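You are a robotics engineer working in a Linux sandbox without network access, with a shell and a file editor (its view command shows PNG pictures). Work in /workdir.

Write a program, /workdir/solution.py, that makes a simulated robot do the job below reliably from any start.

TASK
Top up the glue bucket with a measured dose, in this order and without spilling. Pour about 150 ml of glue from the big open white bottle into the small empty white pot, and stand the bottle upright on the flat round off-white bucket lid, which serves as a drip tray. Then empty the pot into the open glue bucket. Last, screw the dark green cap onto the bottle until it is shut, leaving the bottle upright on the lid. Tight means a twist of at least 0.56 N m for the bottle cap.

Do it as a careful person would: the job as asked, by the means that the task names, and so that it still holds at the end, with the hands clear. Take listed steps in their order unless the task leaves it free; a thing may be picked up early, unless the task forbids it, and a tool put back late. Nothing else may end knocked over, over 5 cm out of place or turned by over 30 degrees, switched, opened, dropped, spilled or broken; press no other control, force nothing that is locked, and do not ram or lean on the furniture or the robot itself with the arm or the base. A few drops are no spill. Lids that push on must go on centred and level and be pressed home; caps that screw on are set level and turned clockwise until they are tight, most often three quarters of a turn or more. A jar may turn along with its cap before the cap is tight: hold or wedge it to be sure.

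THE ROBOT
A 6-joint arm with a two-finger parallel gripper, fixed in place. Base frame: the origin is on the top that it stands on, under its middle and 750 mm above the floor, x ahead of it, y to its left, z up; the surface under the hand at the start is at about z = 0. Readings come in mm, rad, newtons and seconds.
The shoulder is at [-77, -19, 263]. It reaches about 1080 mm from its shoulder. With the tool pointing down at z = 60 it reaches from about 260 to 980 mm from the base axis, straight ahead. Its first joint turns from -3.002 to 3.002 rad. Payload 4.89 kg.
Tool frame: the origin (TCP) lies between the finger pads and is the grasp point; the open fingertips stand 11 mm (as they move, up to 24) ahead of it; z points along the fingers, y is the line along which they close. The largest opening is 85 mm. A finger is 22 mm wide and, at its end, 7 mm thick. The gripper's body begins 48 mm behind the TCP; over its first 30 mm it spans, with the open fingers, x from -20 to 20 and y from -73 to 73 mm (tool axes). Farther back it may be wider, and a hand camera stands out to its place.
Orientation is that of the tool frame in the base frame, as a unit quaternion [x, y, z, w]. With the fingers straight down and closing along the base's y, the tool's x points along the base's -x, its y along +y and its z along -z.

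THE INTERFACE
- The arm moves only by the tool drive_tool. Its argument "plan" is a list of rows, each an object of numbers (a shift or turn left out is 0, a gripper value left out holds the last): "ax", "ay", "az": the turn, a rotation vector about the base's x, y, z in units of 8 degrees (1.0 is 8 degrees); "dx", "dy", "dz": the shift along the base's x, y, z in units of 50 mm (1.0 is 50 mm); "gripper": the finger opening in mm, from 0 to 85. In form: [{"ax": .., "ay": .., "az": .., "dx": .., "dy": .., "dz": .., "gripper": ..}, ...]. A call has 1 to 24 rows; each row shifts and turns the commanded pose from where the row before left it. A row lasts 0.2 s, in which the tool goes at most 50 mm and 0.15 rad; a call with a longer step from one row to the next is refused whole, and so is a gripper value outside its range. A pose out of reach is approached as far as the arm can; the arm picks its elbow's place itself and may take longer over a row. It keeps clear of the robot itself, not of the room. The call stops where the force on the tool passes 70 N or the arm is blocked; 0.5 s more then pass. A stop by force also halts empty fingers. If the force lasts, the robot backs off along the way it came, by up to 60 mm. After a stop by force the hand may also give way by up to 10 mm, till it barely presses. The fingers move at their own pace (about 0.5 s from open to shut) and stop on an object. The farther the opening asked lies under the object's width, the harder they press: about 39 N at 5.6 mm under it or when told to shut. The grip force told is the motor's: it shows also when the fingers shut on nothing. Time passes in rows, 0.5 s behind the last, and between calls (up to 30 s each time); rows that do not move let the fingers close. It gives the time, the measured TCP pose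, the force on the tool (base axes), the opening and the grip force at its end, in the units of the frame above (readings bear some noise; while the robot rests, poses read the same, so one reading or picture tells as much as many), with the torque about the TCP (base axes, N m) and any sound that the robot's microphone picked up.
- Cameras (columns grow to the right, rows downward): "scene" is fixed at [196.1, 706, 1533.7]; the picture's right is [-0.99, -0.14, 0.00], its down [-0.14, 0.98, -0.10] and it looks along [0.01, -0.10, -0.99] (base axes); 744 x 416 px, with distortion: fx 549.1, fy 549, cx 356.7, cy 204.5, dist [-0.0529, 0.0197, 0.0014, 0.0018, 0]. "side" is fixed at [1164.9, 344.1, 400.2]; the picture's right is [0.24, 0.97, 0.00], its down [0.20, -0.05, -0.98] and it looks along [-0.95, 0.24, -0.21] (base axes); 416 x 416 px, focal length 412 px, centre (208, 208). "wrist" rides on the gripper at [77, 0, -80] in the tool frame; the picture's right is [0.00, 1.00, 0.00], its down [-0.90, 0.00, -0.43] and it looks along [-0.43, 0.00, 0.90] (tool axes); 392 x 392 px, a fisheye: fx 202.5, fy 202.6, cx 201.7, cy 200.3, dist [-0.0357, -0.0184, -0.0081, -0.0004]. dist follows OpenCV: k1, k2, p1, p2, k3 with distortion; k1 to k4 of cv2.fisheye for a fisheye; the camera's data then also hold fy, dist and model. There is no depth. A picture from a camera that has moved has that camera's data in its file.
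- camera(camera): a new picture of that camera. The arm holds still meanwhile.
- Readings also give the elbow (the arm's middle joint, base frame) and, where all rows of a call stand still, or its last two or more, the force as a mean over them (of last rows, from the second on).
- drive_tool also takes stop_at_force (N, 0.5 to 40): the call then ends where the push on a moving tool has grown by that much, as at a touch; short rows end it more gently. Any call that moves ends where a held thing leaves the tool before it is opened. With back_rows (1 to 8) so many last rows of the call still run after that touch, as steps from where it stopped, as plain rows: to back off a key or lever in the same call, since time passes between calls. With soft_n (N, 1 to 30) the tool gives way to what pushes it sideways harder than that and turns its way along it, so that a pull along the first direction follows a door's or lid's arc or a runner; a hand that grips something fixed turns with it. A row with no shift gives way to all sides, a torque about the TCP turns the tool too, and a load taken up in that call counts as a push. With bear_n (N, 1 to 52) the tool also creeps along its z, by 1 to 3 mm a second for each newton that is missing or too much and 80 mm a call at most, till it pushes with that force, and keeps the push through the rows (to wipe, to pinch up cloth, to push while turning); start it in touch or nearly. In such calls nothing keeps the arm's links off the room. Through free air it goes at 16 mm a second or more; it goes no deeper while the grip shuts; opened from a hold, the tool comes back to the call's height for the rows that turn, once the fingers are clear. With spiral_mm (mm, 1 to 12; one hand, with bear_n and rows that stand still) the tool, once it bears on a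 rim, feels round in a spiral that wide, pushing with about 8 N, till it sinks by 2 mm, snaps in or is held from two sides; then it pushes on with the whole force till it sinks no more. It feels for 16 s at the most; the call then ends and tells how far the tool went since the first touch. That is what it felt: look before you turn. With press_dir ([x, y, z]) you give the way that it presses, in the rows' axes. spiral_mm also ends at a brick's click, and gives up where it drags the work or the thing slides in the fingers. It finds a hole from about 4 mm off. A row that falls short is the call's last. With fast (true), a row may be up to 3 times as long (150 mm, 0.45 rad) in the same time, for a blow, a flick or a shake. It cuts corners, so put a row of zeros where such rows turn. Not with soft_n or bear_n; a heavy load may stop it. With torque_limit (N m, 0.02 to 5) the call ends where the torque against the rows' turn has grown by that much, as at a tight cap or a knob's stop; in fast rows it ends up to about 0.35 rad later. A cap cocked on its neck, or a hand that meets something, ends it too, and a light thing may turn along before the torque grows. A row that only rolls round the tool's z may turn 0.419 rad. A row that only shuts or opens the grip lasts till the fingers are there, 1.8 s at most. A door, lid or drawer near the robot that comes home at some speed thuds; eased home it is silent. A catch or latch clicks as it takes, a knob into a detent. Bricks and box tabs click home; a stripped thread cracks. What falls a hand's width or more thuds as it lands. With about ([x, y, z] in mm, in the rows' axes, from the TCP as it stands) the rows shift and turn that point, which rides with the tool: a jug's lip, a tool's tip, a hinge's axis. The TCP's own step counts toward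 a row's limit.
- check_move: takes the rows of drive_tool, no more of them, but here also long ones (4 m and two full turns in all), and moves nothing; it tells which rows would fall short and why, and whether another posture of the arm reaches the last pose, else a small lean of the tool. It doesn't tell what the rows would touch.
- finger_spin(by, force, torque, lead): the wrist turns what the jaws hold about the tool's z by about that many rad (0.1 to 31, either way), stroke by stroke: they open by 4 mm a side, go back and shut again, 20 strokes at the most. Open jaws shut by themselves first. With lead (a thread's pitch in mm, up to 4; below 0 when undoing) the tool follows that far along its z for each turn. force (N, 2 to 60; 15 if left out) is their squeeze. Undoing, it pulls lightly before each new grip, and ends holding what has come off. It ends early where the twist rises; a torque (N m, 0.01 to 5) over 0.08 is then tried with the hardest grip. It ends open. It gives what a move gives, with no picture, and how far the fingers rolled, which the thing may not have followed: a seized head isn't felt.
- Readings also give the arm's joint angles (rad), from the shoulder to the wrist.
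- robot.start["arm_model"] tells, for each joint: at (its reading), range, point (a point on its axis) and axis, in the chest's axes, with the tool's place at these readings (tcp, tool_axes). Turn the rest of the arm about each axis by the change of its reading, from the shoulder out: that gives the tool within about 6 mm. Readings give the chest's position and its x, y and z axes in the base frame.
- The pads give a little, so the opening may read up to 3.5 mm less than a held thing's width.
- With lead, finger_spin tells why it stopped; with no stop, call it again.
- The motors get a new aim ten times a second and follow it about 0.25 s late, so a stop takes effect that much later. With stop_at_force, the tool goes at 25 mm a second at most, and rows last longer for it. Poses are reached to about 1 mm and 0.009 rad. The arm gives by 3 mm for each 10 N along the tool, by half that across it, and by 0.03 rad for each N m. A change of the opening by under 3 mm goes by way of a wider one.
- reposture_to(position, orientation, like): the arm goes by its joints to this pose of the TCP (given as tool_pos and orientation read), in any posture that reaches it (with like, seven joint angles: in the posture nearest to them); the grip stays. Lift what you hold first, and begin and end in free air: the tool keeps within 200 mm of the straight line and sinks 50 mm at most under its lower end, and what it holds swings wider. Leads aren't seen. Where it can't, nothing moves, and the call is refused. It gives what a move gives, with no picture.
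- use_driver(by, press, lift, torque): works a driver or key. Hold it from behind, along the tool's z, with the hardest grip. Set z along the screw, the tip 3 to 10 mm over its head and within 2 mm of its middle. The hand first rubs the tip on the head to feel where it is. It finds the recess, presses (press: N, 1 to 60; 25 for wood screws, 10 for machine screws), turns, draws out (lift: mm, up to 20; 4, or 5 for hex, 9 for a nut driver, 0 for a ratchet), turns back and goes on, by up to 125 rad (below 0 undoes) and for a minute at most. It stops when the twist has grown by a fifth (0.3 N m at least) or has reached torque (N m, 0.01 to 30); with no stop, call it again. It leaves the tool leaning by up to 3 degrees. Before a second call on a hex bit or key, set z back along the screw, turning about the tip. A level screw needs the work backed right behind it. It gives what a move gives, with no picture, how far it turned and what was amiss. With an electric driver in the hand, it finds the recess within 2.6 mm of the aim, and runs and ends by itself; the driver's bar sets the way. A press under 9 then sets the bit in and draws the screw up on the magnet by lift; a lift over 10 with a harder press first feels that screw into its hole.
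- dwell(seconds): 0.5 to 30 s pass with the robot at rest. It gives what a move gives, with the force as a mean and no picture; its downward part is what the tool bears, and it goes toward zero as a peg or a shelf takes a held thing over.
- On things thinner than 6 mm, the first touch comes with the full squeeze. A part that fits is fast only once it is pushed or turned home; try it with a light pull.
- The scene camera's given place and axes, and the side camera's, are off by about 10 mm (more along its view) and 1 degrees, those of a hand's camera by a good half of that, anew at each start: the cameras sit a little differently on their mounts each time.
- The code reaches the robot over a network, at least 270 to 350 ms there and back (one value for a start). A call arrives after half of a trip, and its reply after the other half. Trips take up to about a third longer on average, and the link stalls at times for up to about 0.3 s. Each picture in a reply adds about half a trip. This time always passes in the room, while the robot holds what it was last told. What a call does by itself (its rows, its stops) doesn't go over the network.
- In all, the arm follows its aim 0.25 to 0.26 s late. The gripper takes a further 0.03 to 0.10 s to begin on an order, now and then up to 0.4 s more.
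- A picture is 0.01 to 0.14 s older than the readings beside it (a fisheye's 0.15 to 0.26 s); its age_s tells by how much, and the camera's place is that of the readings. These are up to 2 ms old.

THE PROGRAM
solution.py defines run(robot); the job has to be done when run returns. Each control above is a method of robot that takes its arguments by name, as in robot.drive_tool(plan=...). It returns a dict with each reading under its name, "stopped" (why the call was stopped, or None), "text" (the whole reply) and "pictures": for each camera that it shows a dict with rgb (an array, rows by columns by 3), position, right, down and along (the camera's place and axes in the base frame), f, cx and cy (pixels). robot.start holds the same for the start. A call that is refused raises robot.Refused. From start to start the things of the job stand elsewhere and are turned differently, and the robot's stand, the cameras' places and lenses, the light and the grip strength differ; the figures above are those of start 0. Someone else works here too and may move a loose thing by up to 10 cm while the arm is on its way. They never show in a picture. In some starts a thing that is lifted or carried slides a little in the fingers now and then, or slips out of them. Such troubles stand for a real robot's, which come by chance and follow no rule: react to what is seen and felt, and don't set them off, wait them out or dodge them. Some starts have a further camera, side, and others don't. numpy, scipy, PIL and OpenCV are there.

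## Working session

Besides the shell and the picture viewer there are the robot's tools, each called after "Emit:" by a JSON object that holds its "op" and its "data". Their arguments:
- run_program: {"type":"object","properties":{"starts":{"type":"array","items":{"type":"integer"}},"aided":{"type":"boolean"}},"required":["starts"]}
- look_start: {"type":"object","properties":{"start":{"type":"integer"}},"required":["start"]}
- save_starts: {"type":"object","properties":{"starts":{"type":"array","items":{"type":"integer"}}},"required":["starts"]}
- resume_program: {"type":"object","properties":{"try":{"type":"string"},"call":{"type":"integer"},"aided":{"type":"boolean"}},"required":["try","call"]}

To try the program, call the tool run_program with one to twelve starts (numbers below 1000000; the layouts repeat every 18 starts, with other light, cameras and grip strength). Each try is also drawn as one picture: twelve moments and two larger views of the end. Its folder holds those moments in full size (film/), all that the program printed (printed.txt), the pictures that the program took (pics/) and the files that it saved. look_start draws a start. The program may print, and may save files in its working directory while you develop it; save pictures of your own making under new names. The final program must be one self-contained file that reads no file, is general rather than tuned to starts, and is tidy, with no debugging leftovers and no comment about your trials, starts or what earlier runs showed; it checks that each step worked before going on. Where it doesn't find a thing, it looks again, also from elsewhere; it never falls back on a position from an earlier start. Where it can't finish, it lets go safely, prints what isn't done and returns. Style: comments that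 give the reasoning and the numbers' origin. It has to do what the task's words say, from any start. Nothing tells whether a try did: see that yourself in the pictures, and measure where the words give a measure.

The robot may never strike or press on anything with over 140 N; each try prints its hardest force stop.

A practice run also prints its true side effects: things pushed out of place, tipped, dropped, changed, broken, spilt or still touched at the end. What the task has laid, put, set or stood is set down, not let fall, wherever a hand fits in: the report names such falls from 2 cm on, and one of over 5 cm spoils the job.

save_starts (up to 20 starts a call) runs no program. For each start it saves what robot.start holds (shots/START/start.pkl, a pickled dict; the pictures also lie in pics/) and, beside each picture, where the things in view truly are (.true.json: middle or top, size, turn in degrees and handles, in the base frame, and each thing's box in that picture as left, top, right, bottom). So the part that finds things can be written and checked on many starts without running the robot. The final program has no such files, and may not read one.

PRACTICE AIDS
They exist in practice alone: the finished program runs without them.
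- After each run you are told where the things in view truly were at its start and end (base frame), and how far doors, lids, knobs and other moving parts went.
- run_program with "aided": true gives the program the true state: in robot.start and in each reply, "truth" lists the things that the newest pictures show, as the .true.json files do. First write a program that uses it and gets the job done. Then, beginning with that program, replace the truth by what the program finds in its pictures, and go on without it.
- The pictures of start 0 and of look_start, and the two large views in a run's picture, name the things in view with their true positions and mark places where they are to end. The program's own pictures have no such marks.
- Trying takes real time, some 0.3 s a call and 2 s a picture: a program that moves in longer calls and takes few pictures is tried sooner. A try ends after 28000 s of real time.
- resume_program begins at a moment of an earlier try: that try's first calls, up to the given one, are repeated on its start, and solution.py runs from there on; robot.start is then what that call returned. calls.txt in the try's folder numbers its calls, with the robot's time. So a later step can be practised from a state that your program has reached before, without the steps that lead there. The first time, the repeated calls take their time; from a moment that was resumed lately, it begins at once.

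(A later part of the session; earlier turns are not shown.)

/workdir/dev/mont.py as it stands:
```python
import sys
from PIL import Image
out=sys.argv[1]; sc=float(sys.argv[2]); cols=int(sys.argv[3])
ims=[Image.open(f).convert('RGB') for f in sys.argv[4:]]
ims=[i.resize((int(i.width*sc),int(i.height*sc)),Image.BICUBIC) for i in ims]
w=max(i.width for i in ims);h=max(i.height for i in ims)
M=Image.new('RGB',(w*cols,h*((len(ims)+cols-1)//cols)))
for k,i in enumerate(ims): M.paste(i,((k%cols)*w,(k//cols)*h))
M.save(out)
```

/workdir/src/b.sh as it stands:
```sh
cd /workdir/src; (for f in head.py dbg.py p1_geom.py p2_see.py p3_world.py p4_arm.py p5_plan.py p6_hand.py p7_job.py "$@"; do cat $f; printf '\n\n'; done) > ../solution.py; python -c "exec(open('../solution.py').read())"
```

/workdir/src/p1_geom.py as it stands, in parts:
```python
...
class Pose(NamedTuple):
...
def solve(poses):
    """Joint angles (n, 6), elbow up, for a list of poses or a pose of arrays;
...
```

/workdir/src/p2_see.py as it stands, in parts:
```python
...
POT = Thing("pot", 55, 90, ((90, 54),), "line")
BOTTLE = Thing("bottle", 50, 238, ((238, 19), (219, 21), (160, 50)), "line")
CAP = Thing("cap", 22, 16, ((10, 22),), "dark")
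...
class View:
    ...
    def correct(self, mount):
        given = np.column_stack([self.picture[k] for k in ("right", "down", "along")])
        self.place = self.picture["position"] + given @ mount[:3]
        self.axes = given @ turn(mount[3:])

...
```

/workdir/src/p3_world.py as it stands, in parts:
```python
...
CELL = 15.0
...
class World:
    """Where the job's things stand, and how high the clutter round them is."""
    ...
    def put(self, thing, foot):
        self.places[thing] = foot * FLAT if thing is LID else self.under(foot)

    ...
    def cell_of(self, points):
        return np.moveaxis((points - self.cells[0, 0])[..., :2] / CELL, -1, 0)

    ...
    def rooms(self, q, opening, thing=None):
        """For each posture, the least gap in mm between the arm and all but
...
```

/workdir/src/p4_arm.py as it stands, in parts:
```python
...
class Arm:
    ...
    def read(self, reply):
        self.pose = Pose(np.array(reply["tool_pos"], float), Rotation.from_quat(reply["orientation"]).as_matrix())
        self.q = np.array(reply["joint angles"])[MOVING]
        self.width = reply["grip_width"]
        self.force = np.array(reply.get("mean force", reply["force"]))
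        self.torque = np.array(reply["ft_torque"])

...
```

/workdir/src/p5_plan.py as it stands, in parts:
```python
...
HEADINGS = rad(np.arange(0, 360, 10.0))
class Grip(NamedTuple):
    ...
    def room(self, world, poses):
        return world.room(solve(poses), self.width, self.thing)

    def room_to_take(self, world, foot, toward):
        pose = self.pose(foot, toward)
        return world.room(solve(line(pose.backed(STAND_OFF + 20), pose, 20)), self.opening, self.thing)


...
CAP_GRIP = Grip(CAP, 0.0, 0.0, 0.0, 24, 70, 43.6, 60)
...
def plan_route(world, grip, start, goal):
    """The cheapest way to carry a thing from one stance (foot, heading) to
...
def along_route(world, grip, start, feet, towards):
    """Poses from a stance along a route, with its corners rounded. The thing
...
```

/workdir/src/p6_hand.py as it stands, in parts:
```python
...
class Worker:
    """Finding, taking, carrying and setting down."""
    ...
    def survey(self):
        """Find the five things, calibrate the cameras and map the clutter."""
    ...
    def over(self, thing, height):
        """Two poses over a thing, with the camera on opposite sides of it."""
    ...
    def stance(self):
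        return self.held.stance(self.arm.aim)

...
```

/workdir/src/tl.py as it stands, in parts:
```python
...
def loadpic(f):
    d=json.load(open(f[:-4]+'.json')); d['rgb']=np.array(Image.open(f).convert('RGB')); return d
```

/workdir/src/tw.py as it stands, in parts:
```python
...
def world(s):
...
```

```bash
cd /workdir/src; cat tl.py tw.py t9.py; ls ../runs/046_start17 ../runs/046_start17/pics | head -40; head -12 ../runs/046_start17/printed.txt | cut -c1-160
```

```text
exec(open('head.py').read()+open('p1_geom.py').read()+open('p2_see.py').read())
import pickle,json,glob,time
from PIL import Image
NM={'bucket':'glue bucket','lid':'bucket lid','pot':'glue pot','bottle':'glue refill bottle'}
def load(s):
    st=pickle.load(open(f'../shots/{s}/start.pkl','rb'))
    T={}
    for f in glob.glob(f'../shots/{s}/pics/*.true.json'):
        for t in json.load(open(f))['things']: T[t['name']]=np.array(t['centre'])*FLAT
    return st,T
def loadpic(f):
    d=json.load(open(f[:-4]+'.json')); d['rgb']=np.array(Image.open(f).convert('RGB')); return d
exec(open('tl.py').read()+open('p3_world.py').read()+open('p4_arm.py').read()+open('p5_plan.py').read())
np.set_printoptions(linewidth=220,suppress=True)
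def world(s):
    src={1:1,16:16}.get(s,2)
    pl,h=pickle.load(open(f'../runs/029_start{src}/world.pkl','rb')); st,T=load(s)
    w=World(); old=dict(pl); sh=T['glue bucket']-old['bucket']
    h=np.where(h==110,0,h); h=ndimage.shift(h,sh[:2]/CELL,order=0)
    h=np.where((abs(w.cells[...,0])<150)&(abs(w.cells[...,1])<175),110,h)
    w.set_heights(h)
    for t in THINGS: w.places[t]=T[NM[t.name]].copy() if t.name in NM else old['cap']+np.round(sh/50)*50
    w.bench=ConvexHull([(0,0)]+[p[:2] for p in w.places.values()]).equations
    return w
exec(open('tw.py').read())
import sys
def show(w,g,start,goal):
    c,f,t=plan_route(w,g,start,goal)
    if f is None: return 'NONE %s'%g.thing.name
    P=along_route(w,g,(start[0],t[0]),f,t); z=[g.stance(p)[0][2] for p in P]
    return '%s c%d take %d(%d) goal %d rows %d zmax %d high %d room %d'%(g.thing.name,c,np.degrees(t[0]),g.room_to_take(w,start[0],t[0]),np.degrees(t[-1]),len(P),max(z),sum(np.array(z)>35),g.room(w,P))
for s in map(int,sys.argv[1:]) if sys.argv[1:] else range(18):
    t0=time.time(); w=world(s); b=w.places[BUCKET]
    S=plan_pour(w); u=bearing(S-b); print(s,'u %.0f room %.0f'%(np.degrees(u),pour_room(w,u)))
    print('   ',[show(w,g,(w.places[POT],None),(S,None)) for g in WALL_GRIPS]); w.places[POT]=S
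    print('   ',show(w,NECK_GRIP,(w.places[BOTTLE],None),(bottle_over(b,u),u)),'|',show(w,NECK_GRIP,(bottle_over(b,u),u),(w.places[LID]+9*UP,None)))
    w.put(BOTTLE,w.places[LID]); E=plan_emptying(w); g,goal=E[0]
    print('   ',show(w,g,(S,None),goal),round(g.room(w,pot_tipped(g,b,goal[1],np.linspace(0,110,20)))),'|',show(w,CAP_GRIP,(w.places[CAP],None),(w.places[BOTTLE]+238*UP,None)),'%.1fs'%(time.time()-t0))
../runs/046_start17:
calls.txt
film
film.png
pics
printed.txt
solution.py

../runs/046_start17/pics:
000_scene.json
000_scene.png
000_side.json
000_side.png
000_wrist.json
000_wrist.png
002_wrist.json
002_wrist.png
005_wrist.json
005_wrist.png
007_wrist.json
007_wrist.png
010_wrist.json
010_wrist.png
011_scene.json
011_scene.png
013_wrist.json
013_wrist.png
017_wrist.json
017_wrist.png
021_wrist.json
021_wrist.png
022_scene.json
022_scene.png
023_wrist.json
023_wrist.png
026_wrist.json
026_wrist.png
043_wrist.json
043_wrist.png
047_wrist.json
# 3 travel_to<survey 11  p [221.2 577.8 539.6] F [ 1.  -0.4  0. ] T [ 0.02  0.02 -0.02] w 85.4 q6 2.36 
# 7 travel_to<survey 13  p [221.7 579.2 539.7] F [0.3 0.  0.1] T [-0.01  0.   -0.04] w 85.4 q6 0.78 
# 11 travel_to<survey 13  p [221.6 577.  540. ] F [-0.6 -0.2  0.4] T [-0.03 -0.01  0.01] w 85.4 q6 -0.79 
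# 15 travel_to<survey 13  p [221.6 577.8 539.6] F [-0.3 -0.7  0.7] T [-0.02  0.   -0.01] w 85.4 q6 -2.35 
# 22 travel_to<travel<survey 8  p [262.1 383.4 480.8] F [-0.1 -0.6  0. ] T [-0.01  0.   -0.02] w 85.4 q6 -1.80 
# 29 travel_to<travel<survey 25  p [321.2 342.2 480. ] F [-0.2  0.5  0.8] T [-0.02 -0.01  0.03] w 85.4 q6 1.16 
# 41 travel_to<travel<approach 36  p [438.  798.7 159.1] F [ 0.2  0.4 -0.2] T [0.   0.02 0.01] w 36.0 q6 -2.32 
#      spot lid scene [250.1 619.6   0. ] d [ 0.3 -0.7] sh 0.82 r 101.4 ok T[251.0, 619.0, 5.0] y-172.0 t0
#      spot bucket scene [268.4 323.3   0. ] d [0.3 1. ] sh 0.74 r 92.8 ok T[269.0, 323.0, 95.0] y-172.0 t0
#      spot bottle scene [156.9 854.    0. ] d [ 0.1 -0.1] sh 0.73 r 18.4 ok T[158.0, 854.0, 119.0] y121.0 t0
#      spot cap scene [ -1.2 828.7   0. ] d [-0.5  0.2] sh 0.98 r 21.7 ok 
#      spot pot fish [505.2 866.4   0. ] d [ 0.7 -1.7] sh 0.88 r 53.9 ok T[507.0, 867.0, 45.0] y-77.0 t0
```

```bash
cd /workdir/src; cat > tr.py <<'EOF'
# rebuild the surveyed world of a run from its saved pictures
exec(open('tl.py').read()+open('p3_world.py').read()+open('p4_arm.py').read()+open('p5_plan.py').read()+open('p6_hand.py').read())
np.set_printoptions(linewidth=220,suppress=True,precision=1)
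def q_of(pic):
    C=np.column_stack([pic[k] for k in ('right','down','along')])
    M=np.array([[0,1,0],[-.9,0,-.43],[-.43,0,.9]]).T; u,_,vt=np.linalg.svd(M); M=u@vt
    R=C@M.T; p=np.array(pic['position'])-R@(77,0,-80)
    return solve([Pose(p,R)])[0]
def replay(run):
    fs=sorted(glob.glob(f'../runs/{run}/pics/*.png'))
    first={k:loadpic(f'../runs/{run}/pics/000_{k}.png') for k in ('scene','wrist')}
    rest=[f for f in fs if not f.split('/')[-1].startswith('000')]
    class A:
        q=q_of(first['wrist'])
        def picture(s,cam):
            f=rest.pop(0); assert cam in f,(cam,f); p=loadpic(f)
            for k in ('position','right','down','along'): p[k]=np.array(p[k])
            if cam=='wrist': s.q=q_of(p)
            return p
    w=Worker.__new__(Worker); w.arm=A(); w.world=World()
    for k in ('position','right','down','along'): first['scene'][k]=np.array(first['scene'][k])
    w.first_scene=(first['scene'],w.arm.q); w.travel=w.travel_to=lambda *a,**k:None
    w.survey(); return w
def hmap(world,f):
    h=world.heights; im=cv2.applyColorMap(np.uint8(np.clip(h/375*255,0,255)),cv2.COLORMAP_JET); im[h==0]=(255,255,255); im[(h>0)&(h<=10)]=(200,200,200)
    for t,p in world.places.items():
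        c=world.cell_of(p); cv2.circle(im,(int(c[1]),int(c[0])),int(t.radius/CELL),(0,0,0),1)
    im=cv2.resize(im[::-1].transpose(1,0,2).copy(),None,fx=4,fy=4,interpolation=cv2.INTER_NEAREST); cv2.imwrite(f,im); return im
EOF
cat > t19.py <<'EOF'
exec(open('tr.py').read())
w=replay('046_start17').world; print({t.name:p for t,p in w.places.items()}); hmap(w,'/tmp/h.png')
c=w.cell_of(w.places[CAP]).round().astype(int); print(w.heights[c[0]-8:c[0]+9,c[1]-8:c[1]+9].astype(int))
EOF
python t19.py; cd ..; python dev/mont.py /tmp/m.png 1.2 2 /tmp/h.png runs/046_start17/pics/000_scene.png runs/046_start17/pics/002_wrist.png runs/046_start17/pics/007_wrist.png
```

```text
{'lid': array([249.8, 620.3,   0. ]), 'bucket': array([268.1, 322.4,   0. ]), 'bottle': array([156.8, 854.1,   0. ]), 'pot': array([504.5, 868.2,   0. ]), 'cap': array([ -0.7, 828.5,   0. ])}
[[ 0  0  0  0  0  0  0  0  0  0  0  0  0  0  0  0  0]
 [ 0  0  0  0  0  0  0  0  0  0  0  0  0  0  0  0  0]
 [ 0  0  0  0  0  0  0  0  0  0  0  0  0  0  0  0  0]
 [ 0  0  0  0  0  0  0  0  0  0  0  0  0  0  0  0  0]
 [ 0  0  0  0  0  0  0  0  0  0  0  0  0  0  0  0  0]
 [ 0  0  0  0  0  0  0  0  0  0  0  0  0  0  0  0  0]
 [ 0  0  0  0  0  0  0  0  0  0  0  0  0  0  0  0  0]
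 [ 0  0  0  0  0  0  0  0  0  0  0  0  0  0  0  0  0]
 [ 0  0  0  0  0  0  0  0  0  0  0  0  0  0  0  0  0]
 [ 0  0  0  0  0  0  0  0  0  0  0  0  0  0  0  0  0]
 [ 0  0  0  0  0  0  0  0  0  0  0  0  0  0  0  0  0]
 [ 0  0  0  0  0  0  0  0  0  0  0  0  0  0  0  0  0]
 [ 0  0  0  0  0  0 30 30 30  0  0  0  0  0  0  0  0]
 [ 0  0  0  0  0  0 30 30 30  0  0  0  0  0  0  0  0]
 [ 0  0  0  0  0  0  0 30  0  0  0  0  0  0  0  0  0]
 [ 0  0  0  0  0  0  0  0  0  0  0  0  0  0  0  0  0]
 [ 0  0  0  0  0  0  0  0  0  0  0  0  0  0  0  0  0]]
```

View /tmp/m.png

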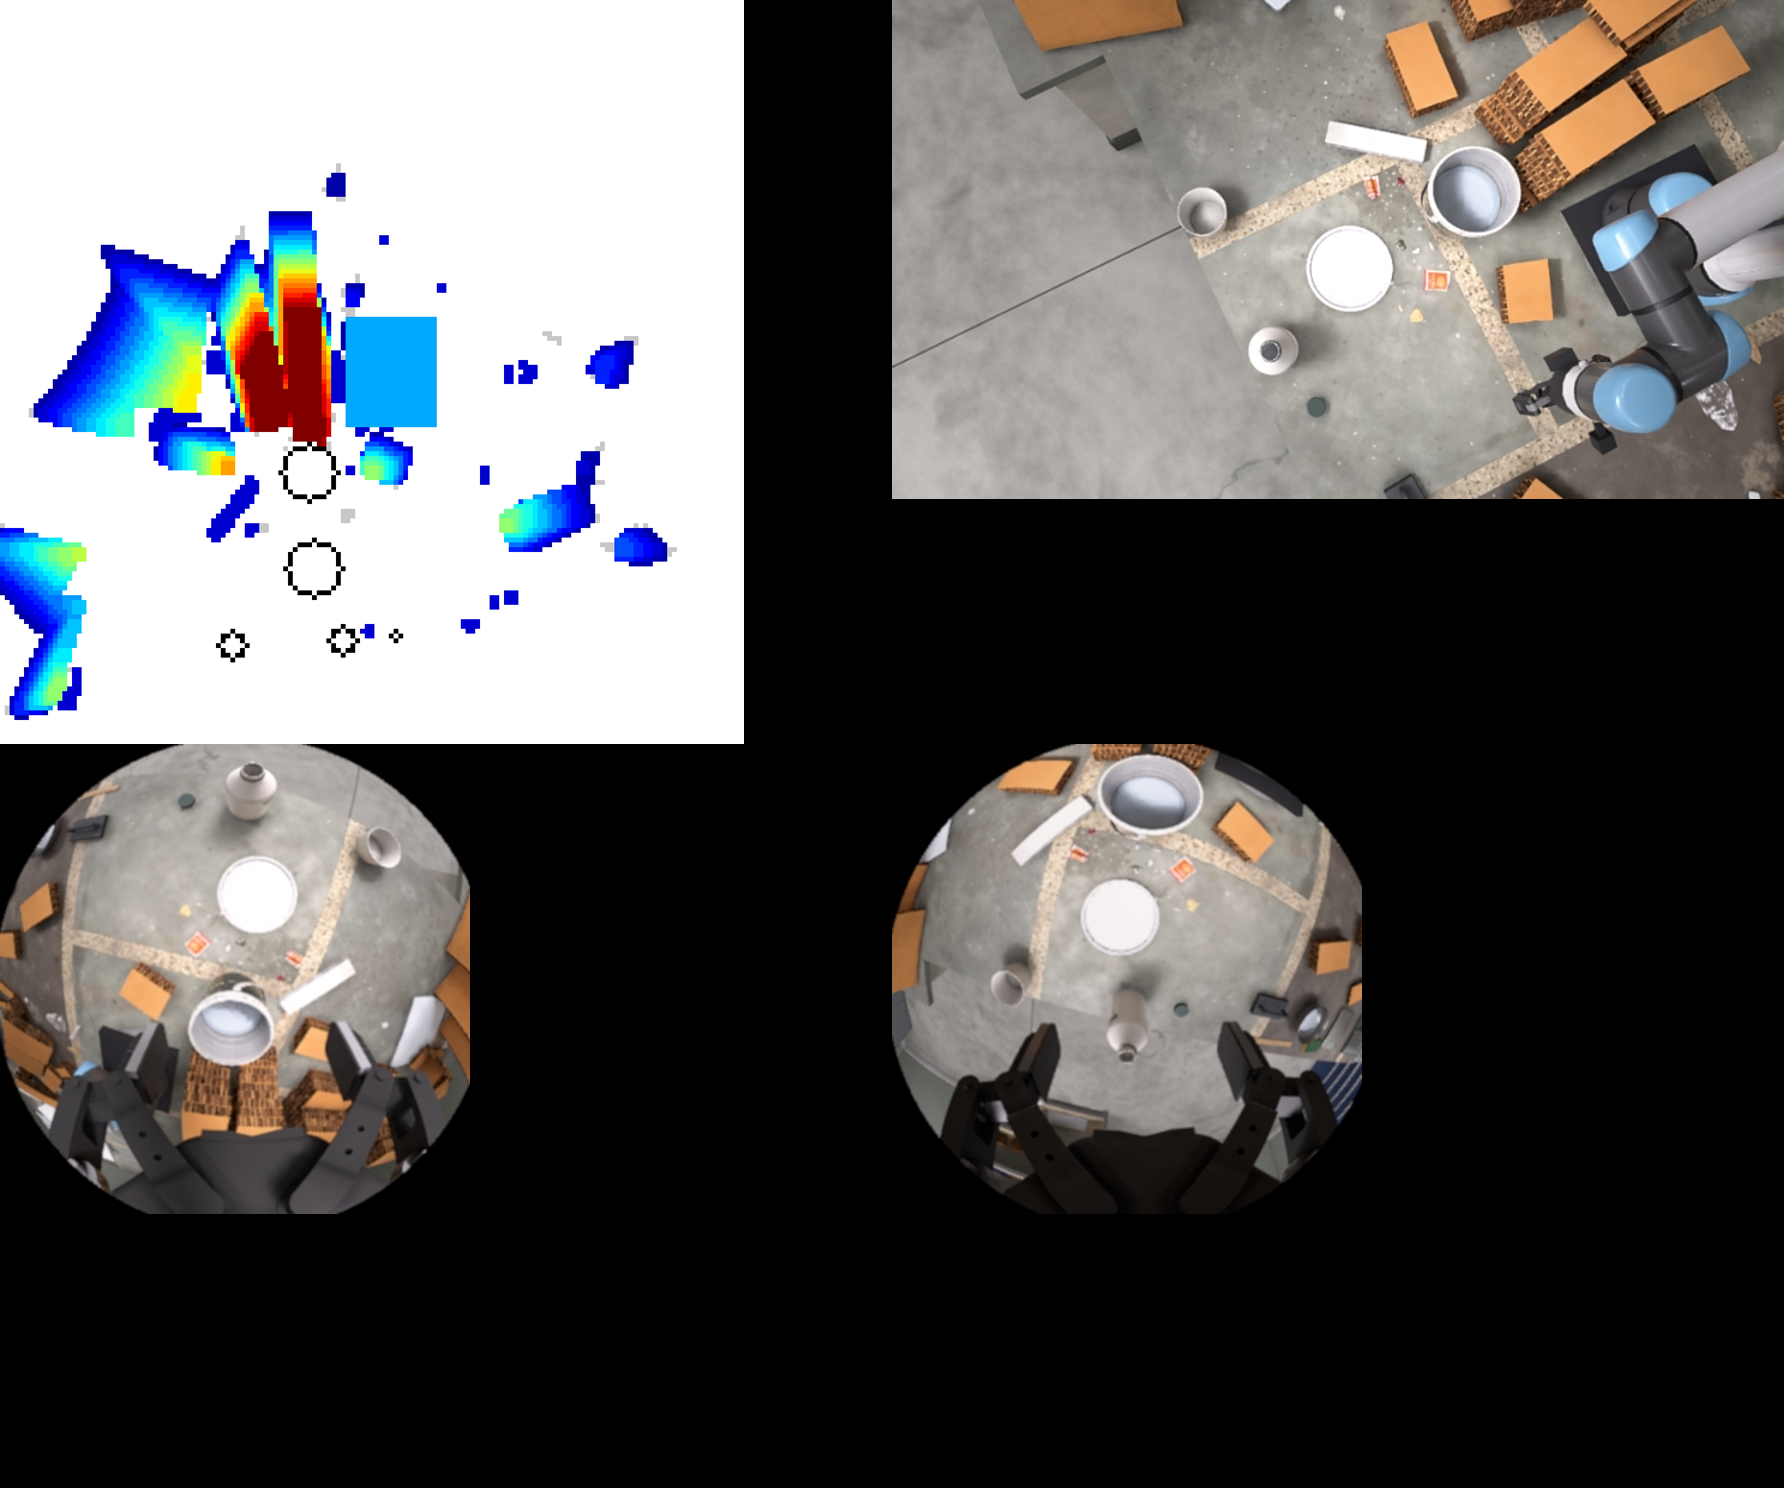

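```bash
cd /workdir/src; grep -B8 "no way to take" ../runs/046_start17/printed.txt | cut -c1-170; cat > t19.py <<'EOF'
exec(open('tr.py').read())
k=replay('046_start17'); w=k.world
w.put(BOTTLE,np.array([251.,621,0])); w.put(POT,np.array([77.,539,0]))
def test():
  for hover in k.over(BOTTLE,55):
    goal=CAP_GRIP.stance(hover); c,f,t=plan_route(w,CAP_GRIP,(w.places[CAP],None),goal)
    print(goal,c, None if f is None else (np.degrees(t[[0,-1]]), CAP_GRIP.room(w,along_route(w,CAP_GRIP,(w.places[CAP],t[0]),f,t))))
    if f is not None:
        P=along_route(w,CAP_GRIP,(w.places[CAP],t[0]),f,t); print(w.rooms(solve(P),43.6,CAP)); print(np.array([p.p for p in P])[[0,5,10,15,-1]])
  print([round(CAP_GRIP.room_to_take(w,w.places[CAP],t)) for t in HEADINGS])
test()
EOF
python t19.py
```

```text
# 348 grip<release<set_down 1  p [ 93.4 584.5  82. ] F [-0.1  0.1  0.5] T [ 0.   -0.01 -0.01] w 36.4 q6 -0.96 
# 350 retreat<release<set_down 5  p [ 30.3 627.2 157.4] F [-0.4  0.4 -1. ] T [-0.01 -0.02 -0.01] w 36.4 q6 -0.87 
#      spot pot fish [ 75.3 538.1   0. ] d [ 6.2 -3.6] sh 0.70 r 55.3 ok T[77.0, 539.0, 48.0] y-113.0 t4
# 355 travel_to<travel<put_cap_on 10  p [214.8 630.6 303. ] F [-0.5 -0.2 -0.4] T [0.   0.01 0.01] w 70.4 q6 -1.72 
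# 356 glide<measure<put_cap_on 1  p [215.7 630.1 304. ] F [-0.   0.  -0.1] T [0.   0.04 0.02] w 70.4 q6 -1.72 
#      spot bottle fish [249.1 620.5   9. ] d [-0.4  0.8] sh 0.93 r 18.3 ok T[251.0, 621.0, 128.0] y120.0 t0
# 363 glide<measure<put_cap_on 24  p [282.1 610.9 303.7] F [-0.1  0.  -0.2] T [ 0.   -0.01 -0.01] w 70.4 q6 1.31 
#      spot bottle fish [251.2 621.8   9. ] d [1.7 2.1] sh 1.00 r 18.2 ok T[251.0, 621.0, 128.0] y120.0 t0
Trouble while trying to screw the cap on tight: no way to take and carry the cap.
(array([284.5, 610.7, 278. ]), np.float64(2.8432068825779866)) 3618.8266926551205 (array([162.9, 162.9]), np.float64(10.605409374019672))
[50.9 51.4 37.4 27.7 18.8 17.  19.3 25.1 29.6 33.1 14.1 18.  22.9 21.9 20.6 23.4 29.4 33.6 32.6 28.7 23.3 22.9 27.7 31.1 29.2 29.4 27.2 27.2 22.3 26.8 23.1 10.6 10.6 10.6 10.6 11.4 24.2 45.5 53.1 62.3 74.3 63.  53.7
 45.2 39.6 36.7 36.4]
[[ -0.7 828.5  48.5]
 [ 83.2 839.9  73. ]
 [149.4 864.9  43. ]
 [251.1 862.7  43. ]
 [284.5 610.7 302. ]]
(array([217.5, 631.3, 278. ]), np.float64(-0.2983857710118065)) 2817.6892569035845 (array([ -7.1, -17.1]), np.float64(-22.806159045772823))
[ 52.7  54.4  54.4  48.   48.   45.4  39.9  36.8  27.9  20.8  20.3  32.   38.5  47.5  56.   39.6  17.5  -3.  -22.8 -12.3  12.9  38.9  45.7  51.3  64.6  51.6  42.1  37.   36.4]
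[[ -0.7 828.5  48.5]
 [-19.1 764.3  43. ]
 [ 48.1 663.1  43. ]
 [ 69.9 643.4 145. ]
 [217.5 631.3 302. ]]
[47, 40, 33, 27, 22, 18, 15, 13, -1000, -1000, 15, 19, 24, 31, 37, 44, 48, 48, 47, 40, 33, 27, 22, 18, 15, 13, 13, 13, 15, 19, 24, 31, 37, 44, 48, 48]
```

```bash
cd /workdir; for d in runs/046_* runs/044_* runs/036_*; do echo "$d: $(grep -E 'TIP|^Poured' $d/printed.txt | sed 's/# TIP peak//; s/brink/b/; s/poured/p/' | tr '\n' '|') $(grep -E 'rest 1[26]' $d/printed.txt | awk -F'[][]' '{split($2,a," "); printf "%s ", a[3]}')"; done; grep -B6 -A14 "held thing left" runs/046_start17/printed.txt | cut -c1-190 | head -30
```

```text
runs/046_start14:  89.37 b 84.90 p 0.0| 90.17 b 85.38 p 89.4|Poured 160 ml.| -11.52 -10.31 -9.36 
runs/046_start15:  89.37 b 84.90 p 0.0| 89.09 b 84.65 p 105.6|Poured 165 ml.| -11.47 -10.04 -9.24 
runs/046_start17:  89.37 b 84.90 p 0.0| 89.33 b 84.81 p 101.9|Poured 148 ml.| -11.39 -10.01 -9.39 
runs/046_start2:  89.37 b 84.90 p 0.0| 89.48 b 84.91 p 99.7|Poured 145 ml.| -11.4 -10.05 -9.44 
runs/044_start11:  89.37 b 84.90 p 0.0| 89.63 b 85.01 p 97.5|Poured 157 ml.| -11.49 -10.17 -9.36 
runs/044_start8:  89.37 b 84.90 p 0.0| 89.73 b 85.08 p 96.0|Poured 148 ml.| -11.4 -10.1 -9.4 
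runs/036_start2:  89.37 b 84.90 p 0.0| 91.51 b 86.14 p 72.4|Poured 165 ml.| -11.42 -10.44 -9.18 
runs/036_start5:  89.37 b 84.90 p 0.0| 89.75 b 84.95 p 99.0|Poured 166 ml.| -11.51 -10.17 -9.26 
# 86 go<settle<approach 1  p [204.5 839.1 259.6] F [ 0.1 -0.1  0.1] T [ 0.   -0.02  0.  ] w 85.4 q6 1.09 
# 87 go<settle<approach 1  p [203.6 839.6 260. ] F [0.3 0.8 0.2] T [0.01 0.   0.  ] w 85.4 q6 1.09 
# 90 touch<grasp<take 4 {'stop_at_force': 6} p [158.2 855.3 232.4] F [-0.1  0.   0.3] T [ 0.    0.   -0.01] w 85.4 q6 1.18 
# 92 go<settle<grasp 1  p [158.2 855.2 232.4] F [-0.1 -0.2 -0. ] T [-0.02  0.   -0.02] w 85.4 q6 1.18 
# 93 go<settle<grasp 1  p [158.  854.9 231.9] F [-0.5  0.3 -0.4] T [0.06 0.   0.02] w 85.4 q6 1.19 
# 95 grip<grasp<take 1  p [158.4 855.2 232.4] F [-0.3 -1.5  0.4] T [-0.07  0.03  0.  ] w 38.6 q6 1.19 
# 98 carry<fill_pot 6  p [174.3 767.8 260.7] F [-0.5 -0.1 -0.1] T [ 0.04  0.   -0.02] w 0.0 q6 0.69 STOP stopped in row 6: the held thing left the tool; the commanded pose is now the measure
Trouble while trying to pour 150 ml into the pot: stopped in row 6: the held thing left the tool; the commanded pose is now the measured one.
#    truth {'bottle': 'T[163.0, 774.0, 119.0] y141.0 t0', 'pot': 'T[72.0, 542.0, 48.0] y-114.0 t4', 'lid': 'T[251.0, 619.0, 5.0] y-172.0 t0', 'bucket': 'T[269.0, 323.0, 95.0] y-172.0 t0', 'c
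#    truth {'bottle': 'T[163.0, 774.0, 119.0] y141.0 t0', 'pot': 'T[72.0, 542.0, 48.0] y-114.0 t4', 'lid': 'T[251.0, 619.0, 5.0] y-172.0 t0', 'bucket': 'T[269.0, 323.0, 95.0] y-172.0 t0', 'c
# 100 retreat<release<let_go 2  p [175.  768.1 302.2] F [-0.2 -0.5 -0.7] T [-0.02  0.    0.03] w 0.0 q6 0.69 
# 102 grip<release<let_go 1  p [174.9 768.2 302.1] F [-0.   0.1 -0. ] T [-0.02 -0.01 -0.01] w 85.3 q6 0.69 
# 103 retreat<release<let_go 5  p [239.3 765.  339.6] F [-0.6  0.2 -0.4] T [0.01 0.   0.03] w 85.3 q6 0.62 STOP the arm fell short
# 104 retreat<release<let_go 2  p [242.1 763.8 340.5] F [0.2 0.3 0.1] T [ 0.02 -0.01  0.03] w 85.3 q6 0.62 STOP the arm fell short
# 106 retreat<release<let_go 2  p [244.2 763.1 342.1] F [ 0.6  0.4 -0.5] T [ 0.   -0.03  0.01] w 85.3 q6 0.62 STOP the arm fell short
#      spot bottle fish [162.7 774.5   0. ] d [-12.    5.6] sh 0.96 r 18.2 ok T[163.0, 774.0, 119.0] y141.0 t0
# 108 travel_to<travel<approach 3  p [256.7 761.5 286.1] F [-0.1  0.3 -0.6] T [-0.05  0.07  0.01] w 85.3 q6 0.72 
#      spot lid scene [250.2 619.7   0. ] d [ 0.4 -0.6] sh 0.90 r 101.6 ok T[251.0, 619.0, 5.0] y-172.0 t0
#      spot bucket scene [268.8 323.8   0. ] d [0.7 1.5] sh 0.70 r 92.3 ok T[269.0, 323.0, 95.0] y-172.0 t0
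#      spot pot fish [ 72.4 545.9   0. ] d [1.5 0.9] sh 0.63 r 54.7 no T[72.0, 542.0, 48.0] y-114.0 t4
#      spot pot scene [ 69.8 544.5   0. ] d [-1.1 -0.4] sh 1.00 r 53.3 ok T[72.0, 542.0, 48.0] y-114.0 t4
#      spot cap fish [ -8.5 798.4   0. ] d [ -7.8 -30.2] sh 0.49 r 19.1 no T[0.0, 830.0, 8.0] y-180.0 t0
```

```bash
cd /workdir/src; wc -l head.py dbg.py p*.py xd.py; cat b.sh; cat head.py dbg.py p1_geom.py
```

```text
   10 head.py
    2 dbg.py
  128 p1_geom.py
  173 p2_see.py
  177 p3_world.py
  111 p4_arm.py
  237 p5_plan.py
  276 p6_hand.py
  383 p7_job.py
   51 xd.py
 1548 total
cd /workdir/src; (for f in head.py dbg.py p1_geom.py p2_see.py p3_world.py p4_arm.py p5_plan.py p6_hand.py p7_job.py "$@"; do cat $f; printf '\n\n'; done) > ../solution.py; python -c "exec(open('../solution.py').read())"
from itertools import product
from typing import NamedTuple

import cv2
import numpy as np
from scipy import ndimage, optimize, sparse
from scipy.sparse.csgraph import dijkstra
from scipy.spatial import ConvexHull
from scipy.spatial.transform import Rotation

np.set_printoptions(precision=2, suppress=True, linewidth=200)
def log(*a): print('#', *a, flush=True)
# ---------------------------------------------------------------- geometry

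UP = np.array([0.0, 0.0, 1.0])
FLAT = np.array([1.0, 1.0, 0.0])
rad = np.radians
norm = np.linalg.norm


def heading(angle):
    """Level unit vector(s) at an angle from the base's x."""
    return np.stack([np.cos(angle), np.sin(angle), np.zeros_like(angle, float)], -1)


def level_gap(a, b):
    """Distance between points, seen from above."""
    return norm((a - b) * FLAT, axis=-1)


def bearing(v):
    return np.arctan2(v[..., 1], v[..., 0])


def wrap(angle):
    return (angle + np.pi) % (2 * np.pi) - np.pi


def turn(rotvec):
    return Rotation.from_rotvec(rotvec).as_matrix()


def turn_between(a, b):
    """Rotation vector, in base axes, that takes orientation a to b."""
    return Rotation.from_matrix(b @ np.swapaxes(a, -1, -2)).as_rotvec()


def axes(z, x):
    return np.stack([x, np.cross(z, x), z], -1)


class Pose(NamedTuple):
    p: np.ndarray
    R: np.ndarray

    def shifted(self, by):
        return Pose(self.p + by, self.R)

    def backed(self, by):
        """Drawn back along the fingers."""
        return self.shifted(-by * self.R[:, 2])

    def turned(self, rotvec, pivot):
        Q = turn(rotvec)
        return Pose(pivot + Q @ (self.p - pivot), Q @ self.R)

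    def rolled(self, angle):
        """Turned clockwise, as seen from above."""
        return self.turned(-angle * UP, self.p)


def leaning(toward, lean=0.0):
    """Fingers down, pointing by `lean` toward a heading. The camera is on the
    side that they point to, so it is the upper side."""
    ahead = heading(toward)
    return axes(np.sin(lean) * ahead - np.cos(lean) * UP, np.cos(lean) * ahead + np.sin(lean) * UP)


def line(a, b, step=45.0, angle=0.14):
    """Poses on the straight way from a to b, without a. The default steps lie
    just under a row's limits of 50 mm and 0.15 rad."""
    rotvec = turn_between(a.R, b.R)
    n = int(np.ceil(max(norm(b.p - a.p) / step, norm(rotvec) / angle, 1)))
    return [Pose(a.p + (b.p - a.p) * k / n, turn(rotvec * k / n) @ a.R) for k in range(1, n + 1)]


# -------------------------------------------------------------- kinematics
# Lengths and ranges are those of robot.start["arm_model"]. The joints are the
# six that move: base, shoulder, elbow and three of the wrist.

SHOULDER = np.array([60.0, 0.0, 263.0])
UPPER_ARM, FOREARM, SIDE_STEP, WRIST_STEP, HAND = 425.0, 392.2, 133.3, 99.7, 242.0
JOINT_LOW = np.array([-2.96, -1.65, 0.04, -1.15, -2.96, -3.05])
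JOINT_HIGH = np.array([2.96, 1.95, 2.86, 4.76, 2.96, 3.05])
MOVING = [0, 1, 3, 4, 5, 6]


def dot(a, b):
    return (a * b).sum(-1)


def solve(poses):
    """Joint angles (n, 6), elbow up, for a list of poses or a pose of arrays;
    NaN where out of reach."""
    p, R = poses if isinstance(poses, Pose) else map(np.array, zip(*poses))
    z = R[:, :, 2]
    wrist = p - HAND * z - SHOULDER
    with np.errstate(invalid="ignore"):
        q1 = wrap(bearing(wrist) - np.arcsin(SIDE_STEP / norm(wrist[:, :2], axis=1)))
        out, side = heading(q1), heading(q1 + np.pi / 2)
        q5 = np.arccos(dot(z, side))
        pitch = np.arctan2(-z[:, 2], dot(z, out))
        link = np.sin(pitch)[:, None] * out + np.cos(pitch)[:, None] * UP
        end = wrist - WRIST_STEP * link
        r, h = dot(end, out), end[:, 2]
        q3 = np.arccos((r * r + h * h - UPPER_ARM ** 2 - FOREARM ** 2) / (2 * UPPER_ARM * FOREARM))
    q2 = np.arctan2(r, h) - np.arctan2(FOREARM * np.sin(q3), UPPER_ARM + FOREARM * np.cos(q3))
    q4 = wrap(q2 + q3 + np.pi / 2 - pitch - 1.8) + 1.8  # 1.8 is the middle of its range
    q6 = np.arctan2(dot(R[:, :, 1], link), -dot(R[:, :, 0], link))
    return np.column_stack([q1, q2, q3, q4, q5, q6])


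def forward(q):
    """TCP (n, 3), tool axes (n, 3, 3) and balls (n, m, 3) along the arm's links."""
    q1, q2, q3, q4, q5, q6 = (q[:, i, None] for i in range(6))
    out, side = heading(q[:, 0]), heading(q[:, 0] + np.pi / 2)

    def ray(angle):
        return np.sin(angle) * out + np.cos(angle) * UP

    pitch = q2 + q3 + np.pi / 2 - q4
    elbow = SHOULDER + UPPER_ARM * ray(q2)
    end = elbow + FOREARM * ray(q2 + q3)
    wrist = end + SIDE_STEP * side + WRIST_STEP * ray(pitch)
    z = np.cos(q5) * side + np.sin(q5) * ray(pitch + np.pi / 2)
    x = -np.cos(q6) * ray(pitch) - np.sin(q6) * np.cross(z, ray(pitch))
    balls = [SHOULDER + (elbow - SHOULDER) * k + 137 * side for k in (0.5, 0.75, 1)]
    balls += [elbow + (end - elbow) * k for k in (0, 0.25, 0.5, 0.75, 1)]
    balls += [end + SIDE_STEP * side, wrist]
    return wrist + HAND * z, axes(z, x), np.stack(balls, 1)
```

```bash
cd /workdir/src; cat p2_see.py
```

```text
# ------------------------------------------------------------------ seeing

class Thing(NamedTuple):
    """An upright round thing. `rings` are the (height, radius) of its outlines,
    the sharpest first; `edge` tells how that one looks from inside outward."""
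    name: str
    radius: float
    height: float
    rings: tuple
    edge: str


# Sizes in mm, as measured on the things.
BUCKET = Thing("bucket", 93, 190, ((190, 89.5),), "line")
LID = Thing("lid", 101, 9, ((6, 101),), "bright")
POT = Thing("pot", 55, 90, ((90, 54),), "line")
BOTTLE = Thing("bottle", 50, 238, ((238, 19), (219, 21), (160, 50)), "line")
CAP = Thing("cap", 22, 16, ((10, 22),), "dark")
THINGS = (LID, BUCKET, BOTTLE, POT, CAP)  # the easiest to see first
# Changes of brightness from pixel to pixel that count as half an edge: just
# over the grain for thin rims, and over a soft shadow's for the cap.
FAINT = {"line": 0.015, "bright": 0.03, "dark": 0.07}


class View:
    """A picture with its camera. `mount` (3 mm, 3 rad, in the camera's own
    axes) corrects the camera's given place."""

    def __init__(self, picture, mount=np.zeros(6)):
        self.picture = picture
        self.fisheye = picture.get("model") == "fisheye"
        self.focal = np.array([picture["f"], picture.get("fy", picture["f"])])
        self.middle = np.array([picture["cx"], picture["cy"]])
        self.dist = np.array(picture.get("dist", np.zeros(5)), float)
        self.rgb = np.asarray(picture["rgb"], np.float32)
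        self.correct(mount)

    def correct(self, mount):
        given = np.column_stack([self.picture[k] for k in ("right", "down", "along")])
        self.place = self.picture["position"] + given @ mount[:3]
        self.axes = given @ turn(mount[3:])

    def local(self, points):
        return (points - self.place) @ self.axes

    def on_level(self, local_ray, z):
        ray = self.axes @ local_ray
        return self.place + ray * (z - self.place[2]) / ray[2]

    def pixels(self, points):
        """Where points fall in the picture, and whether they are in view."""
        x, y, z = np.moveaxis(self.local(points), -1, 0)
        k = self.dist
        off_axis = np.arctan2(np.hypot(x, y), z)
        if self.fisheye:
            gain = off_axis * np.polyval([*k[3::-1], 1], off_axis ** 2) / (np.hypot(x, y) + 1e-9)
            x, y = x * gain, y * gain
        else:
            x, y = x / np.maximum(z, 1), y / np.maximum(z, 1)
            r2 = x * x + y * y
            gain = np.polyval([k[4], k[1], k[0], 1], r2)
            x, y = (x * gain + 2 * k[2] * x * y + k[3] * (r2 + 2 * x * x),
                    y * gain + 2 * k[3] * x * y + k[2] * (r2 + 2 * y * y))
        uv = np.float32(np.stack([x, y], -1) * self.focal + self.middle)
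        # The fisheye's image circle ends 1 rad off its axis. The open fingers
        # reach up to 0.13 rad under the axis, the gripper's body to 0.55 rad.
        seen = (off_axis < 1.0) & (uv > 2).all(-1) & (uv < np.array(self.rgb.shape[1::-1]) - 3).all(-1)
        if self.fisheye:
            seen &= (y < 0.13) | ((y < 0.55) & (abs(x) < 0.28))
        return uv, seen

    def whiteness(self, points, thing=None):
        """Log of the weakest colour channel: differences don't depend on exposure.
        For the cap, green counts as darker still, which tells it from its shadow."""
        uv, seen = self.pixels(points)
        rgb = np.log(cv2.remap(self.rgb, uv, None, cv2.INTER_LINEAR) + 15)
        return (4 * rgb[..., 0] - 3 * rgb[..., 1] if thing is CAP else rgb.min(-1)), seen

    def footprint(self, point):
        """Size of a pixel at a point, in mm."""
        return norm(point - self.place) / self.focal[0]


def grid(middle, reach, step):
    ticks = np.arange(-round(reach / step), round(reach / step) + 1) * step
    x, y = np.meshgrid(middle[0] + ticks, middle[1] + ticks, indexing="ij")
    return np.stack([x, y, np.zeros_like(x)], -1)


def correlate(image, kernel):
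    return cv2.filter2D(np.float32(image), -1, np.float32(kernel), borderType=cv2.BORDER_CONSTANT)


def likeness(view, thing, places, step):
    """For a grid of places: how much the view looks as if the thing stood
    there (1 at best), and which share of its outlines would be in view.

    The picture is laid out flat at a ring's height, where the ring is a circle
    of known size, and the edges that run along such a circle are counted."""
    score = share = 0
    for z, radius in thing.rings:
        image, seen = view.whiteness(places + z * UP, thing)
        slope = ndimage.gaussian_filter(image, 0.8, (1, 0)) + 1j * ndimage.gaussian_filter(image, 0.8, (0, 1))
        slope *= seen / np.hypot(abs(slope), FAINT[thing.edge])
        offsets = grid((0, 0), radius + 4 * step, step)
        outward = np.exp(1j * bearing(offsets))
        ring = np.exp(-0.5 * ((norm(offsets, axis=-1) - radius) / max(step, 0.02 * radius)) ** 2)
        ring /= ring.sum()
        if thing.edge == "line":  # squared, a slope counts alike on both sides of a line
            slope, outward = slope ** 2, outward ** 2
        elif thing.edge == "bright":
            outward = -outward
        score += correlate(slope.real, ring * outward.real) + correlate(slope.imag, ring * outward.imag)
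        share += correlate(seen, ring)
    return score / len(thing.rings), share / len(thing.rings)


def search(views, thing, middle, reach, step, taken=()):
    """The likeliest place of a thing in the views together, and its likeness.
    `taken` lists (thing, place) of others, which it can't stand in."""
    places = grid(middle, reach + thing.radius + 4 * step, step) + middle[2] * UP
    score, share = np.sum([likeness(v, thing, places, step) for v in views], 0)
    score /= np.maximum(share, 0.8 if len(views) == 1 else 1.6)  # a glimpse counts for less
    score[level_gap(places, middle) > reach] = 0
    for other, place in taken:
        stackable = LID in (thing, other) and BUCKET not in (thing, other)
        if not stackable and abs(place[2] - middle[2]) <= LID.height:
            score[level_gap(places, place) < other.radius + thing.radius - 15] = 0
    best = np.unravel_index(score.argmax(), score.shape)
    return places[best], score[best]


class Fit(NamedTuple):
    place: np.ndarray
    radius: float
    share: float  # of the whole outline, that lies on the circle


def fit_ring(view, thing, place):
    """Fit a circle to a thing's sharpest outline, to a fraction of a pixel."""
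    z, radius = thing.rings[0]
    ring = place + z * UP
    unit = max(view.footprint(ring), 0.015 * radius)
    spokes = heading(np.arange(90) * 2 * np.pi / 90)
    # Seen aslant, the cap's outline is drawn out by its side, less its rounded edges.
    sight = ring - view.place
    bulge = (thing is CAP) * 0.4 * thing.height * abs(spokes @ sight / sight[2])
    for half in (3.5, 2.0):
        radii = radius + np.arange(-half - 2, half + 2.01, 0.125) * unit
        image, seen = view.whiteness(ring + spokes[:, None] * (radii + bulge[:, None])[..., None], thing)
        response = ndimage.gaussian_filter(image, (0.7, 7), (0, 2 if thing.edge == "line" else 1),
                                           mode=("wrap", "nearest"))[:, 16:-16]
        peak = (response if thing.edge == "dark" else -response).argmax(1)
        use = seen.all(1) & (peak > 0) & (peak < response.shape[1] - 1)
        if use.sum() < 25:
            return Fit(place, radius, 0.0)
        excess = radii[16:-16][peak][use] - radius

        def misfit(x):  # shift in x and y, and growth of the radius, which is held back a little
            return np.append(excess - spokes[use, :2] @ x[:2] - x[2], x[2]) / unit

        x = optimize.least_squares(misfit, np.zeros(3), loss="cauchy", f_scale=0.4).x
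        ring, radius = ring + np.append(x[:2], 0), radius + x[2]
    return Fit(ring - z * UP, radius, (abs(misfit(x)[:-1]) < 0.6).sum() / len(spokes))


def best_fit(view, thing, place):
    """A fit reaches only 3 pixels, and from close by the search can be 6 off."""
    fit = fit_ring(view, thing, place)
    if 0.15 < fit.share < 0.8:
        offsets = [offset for offset in grid((0, 0), 6, 3).reshape(-1, 3) if 0 < norm(offset) < 7]
        fit = max([fit] + [fit_ring(view, thing, place + offset) for offset in offsets], key=lambda fit: fit.share)
    return fit
```

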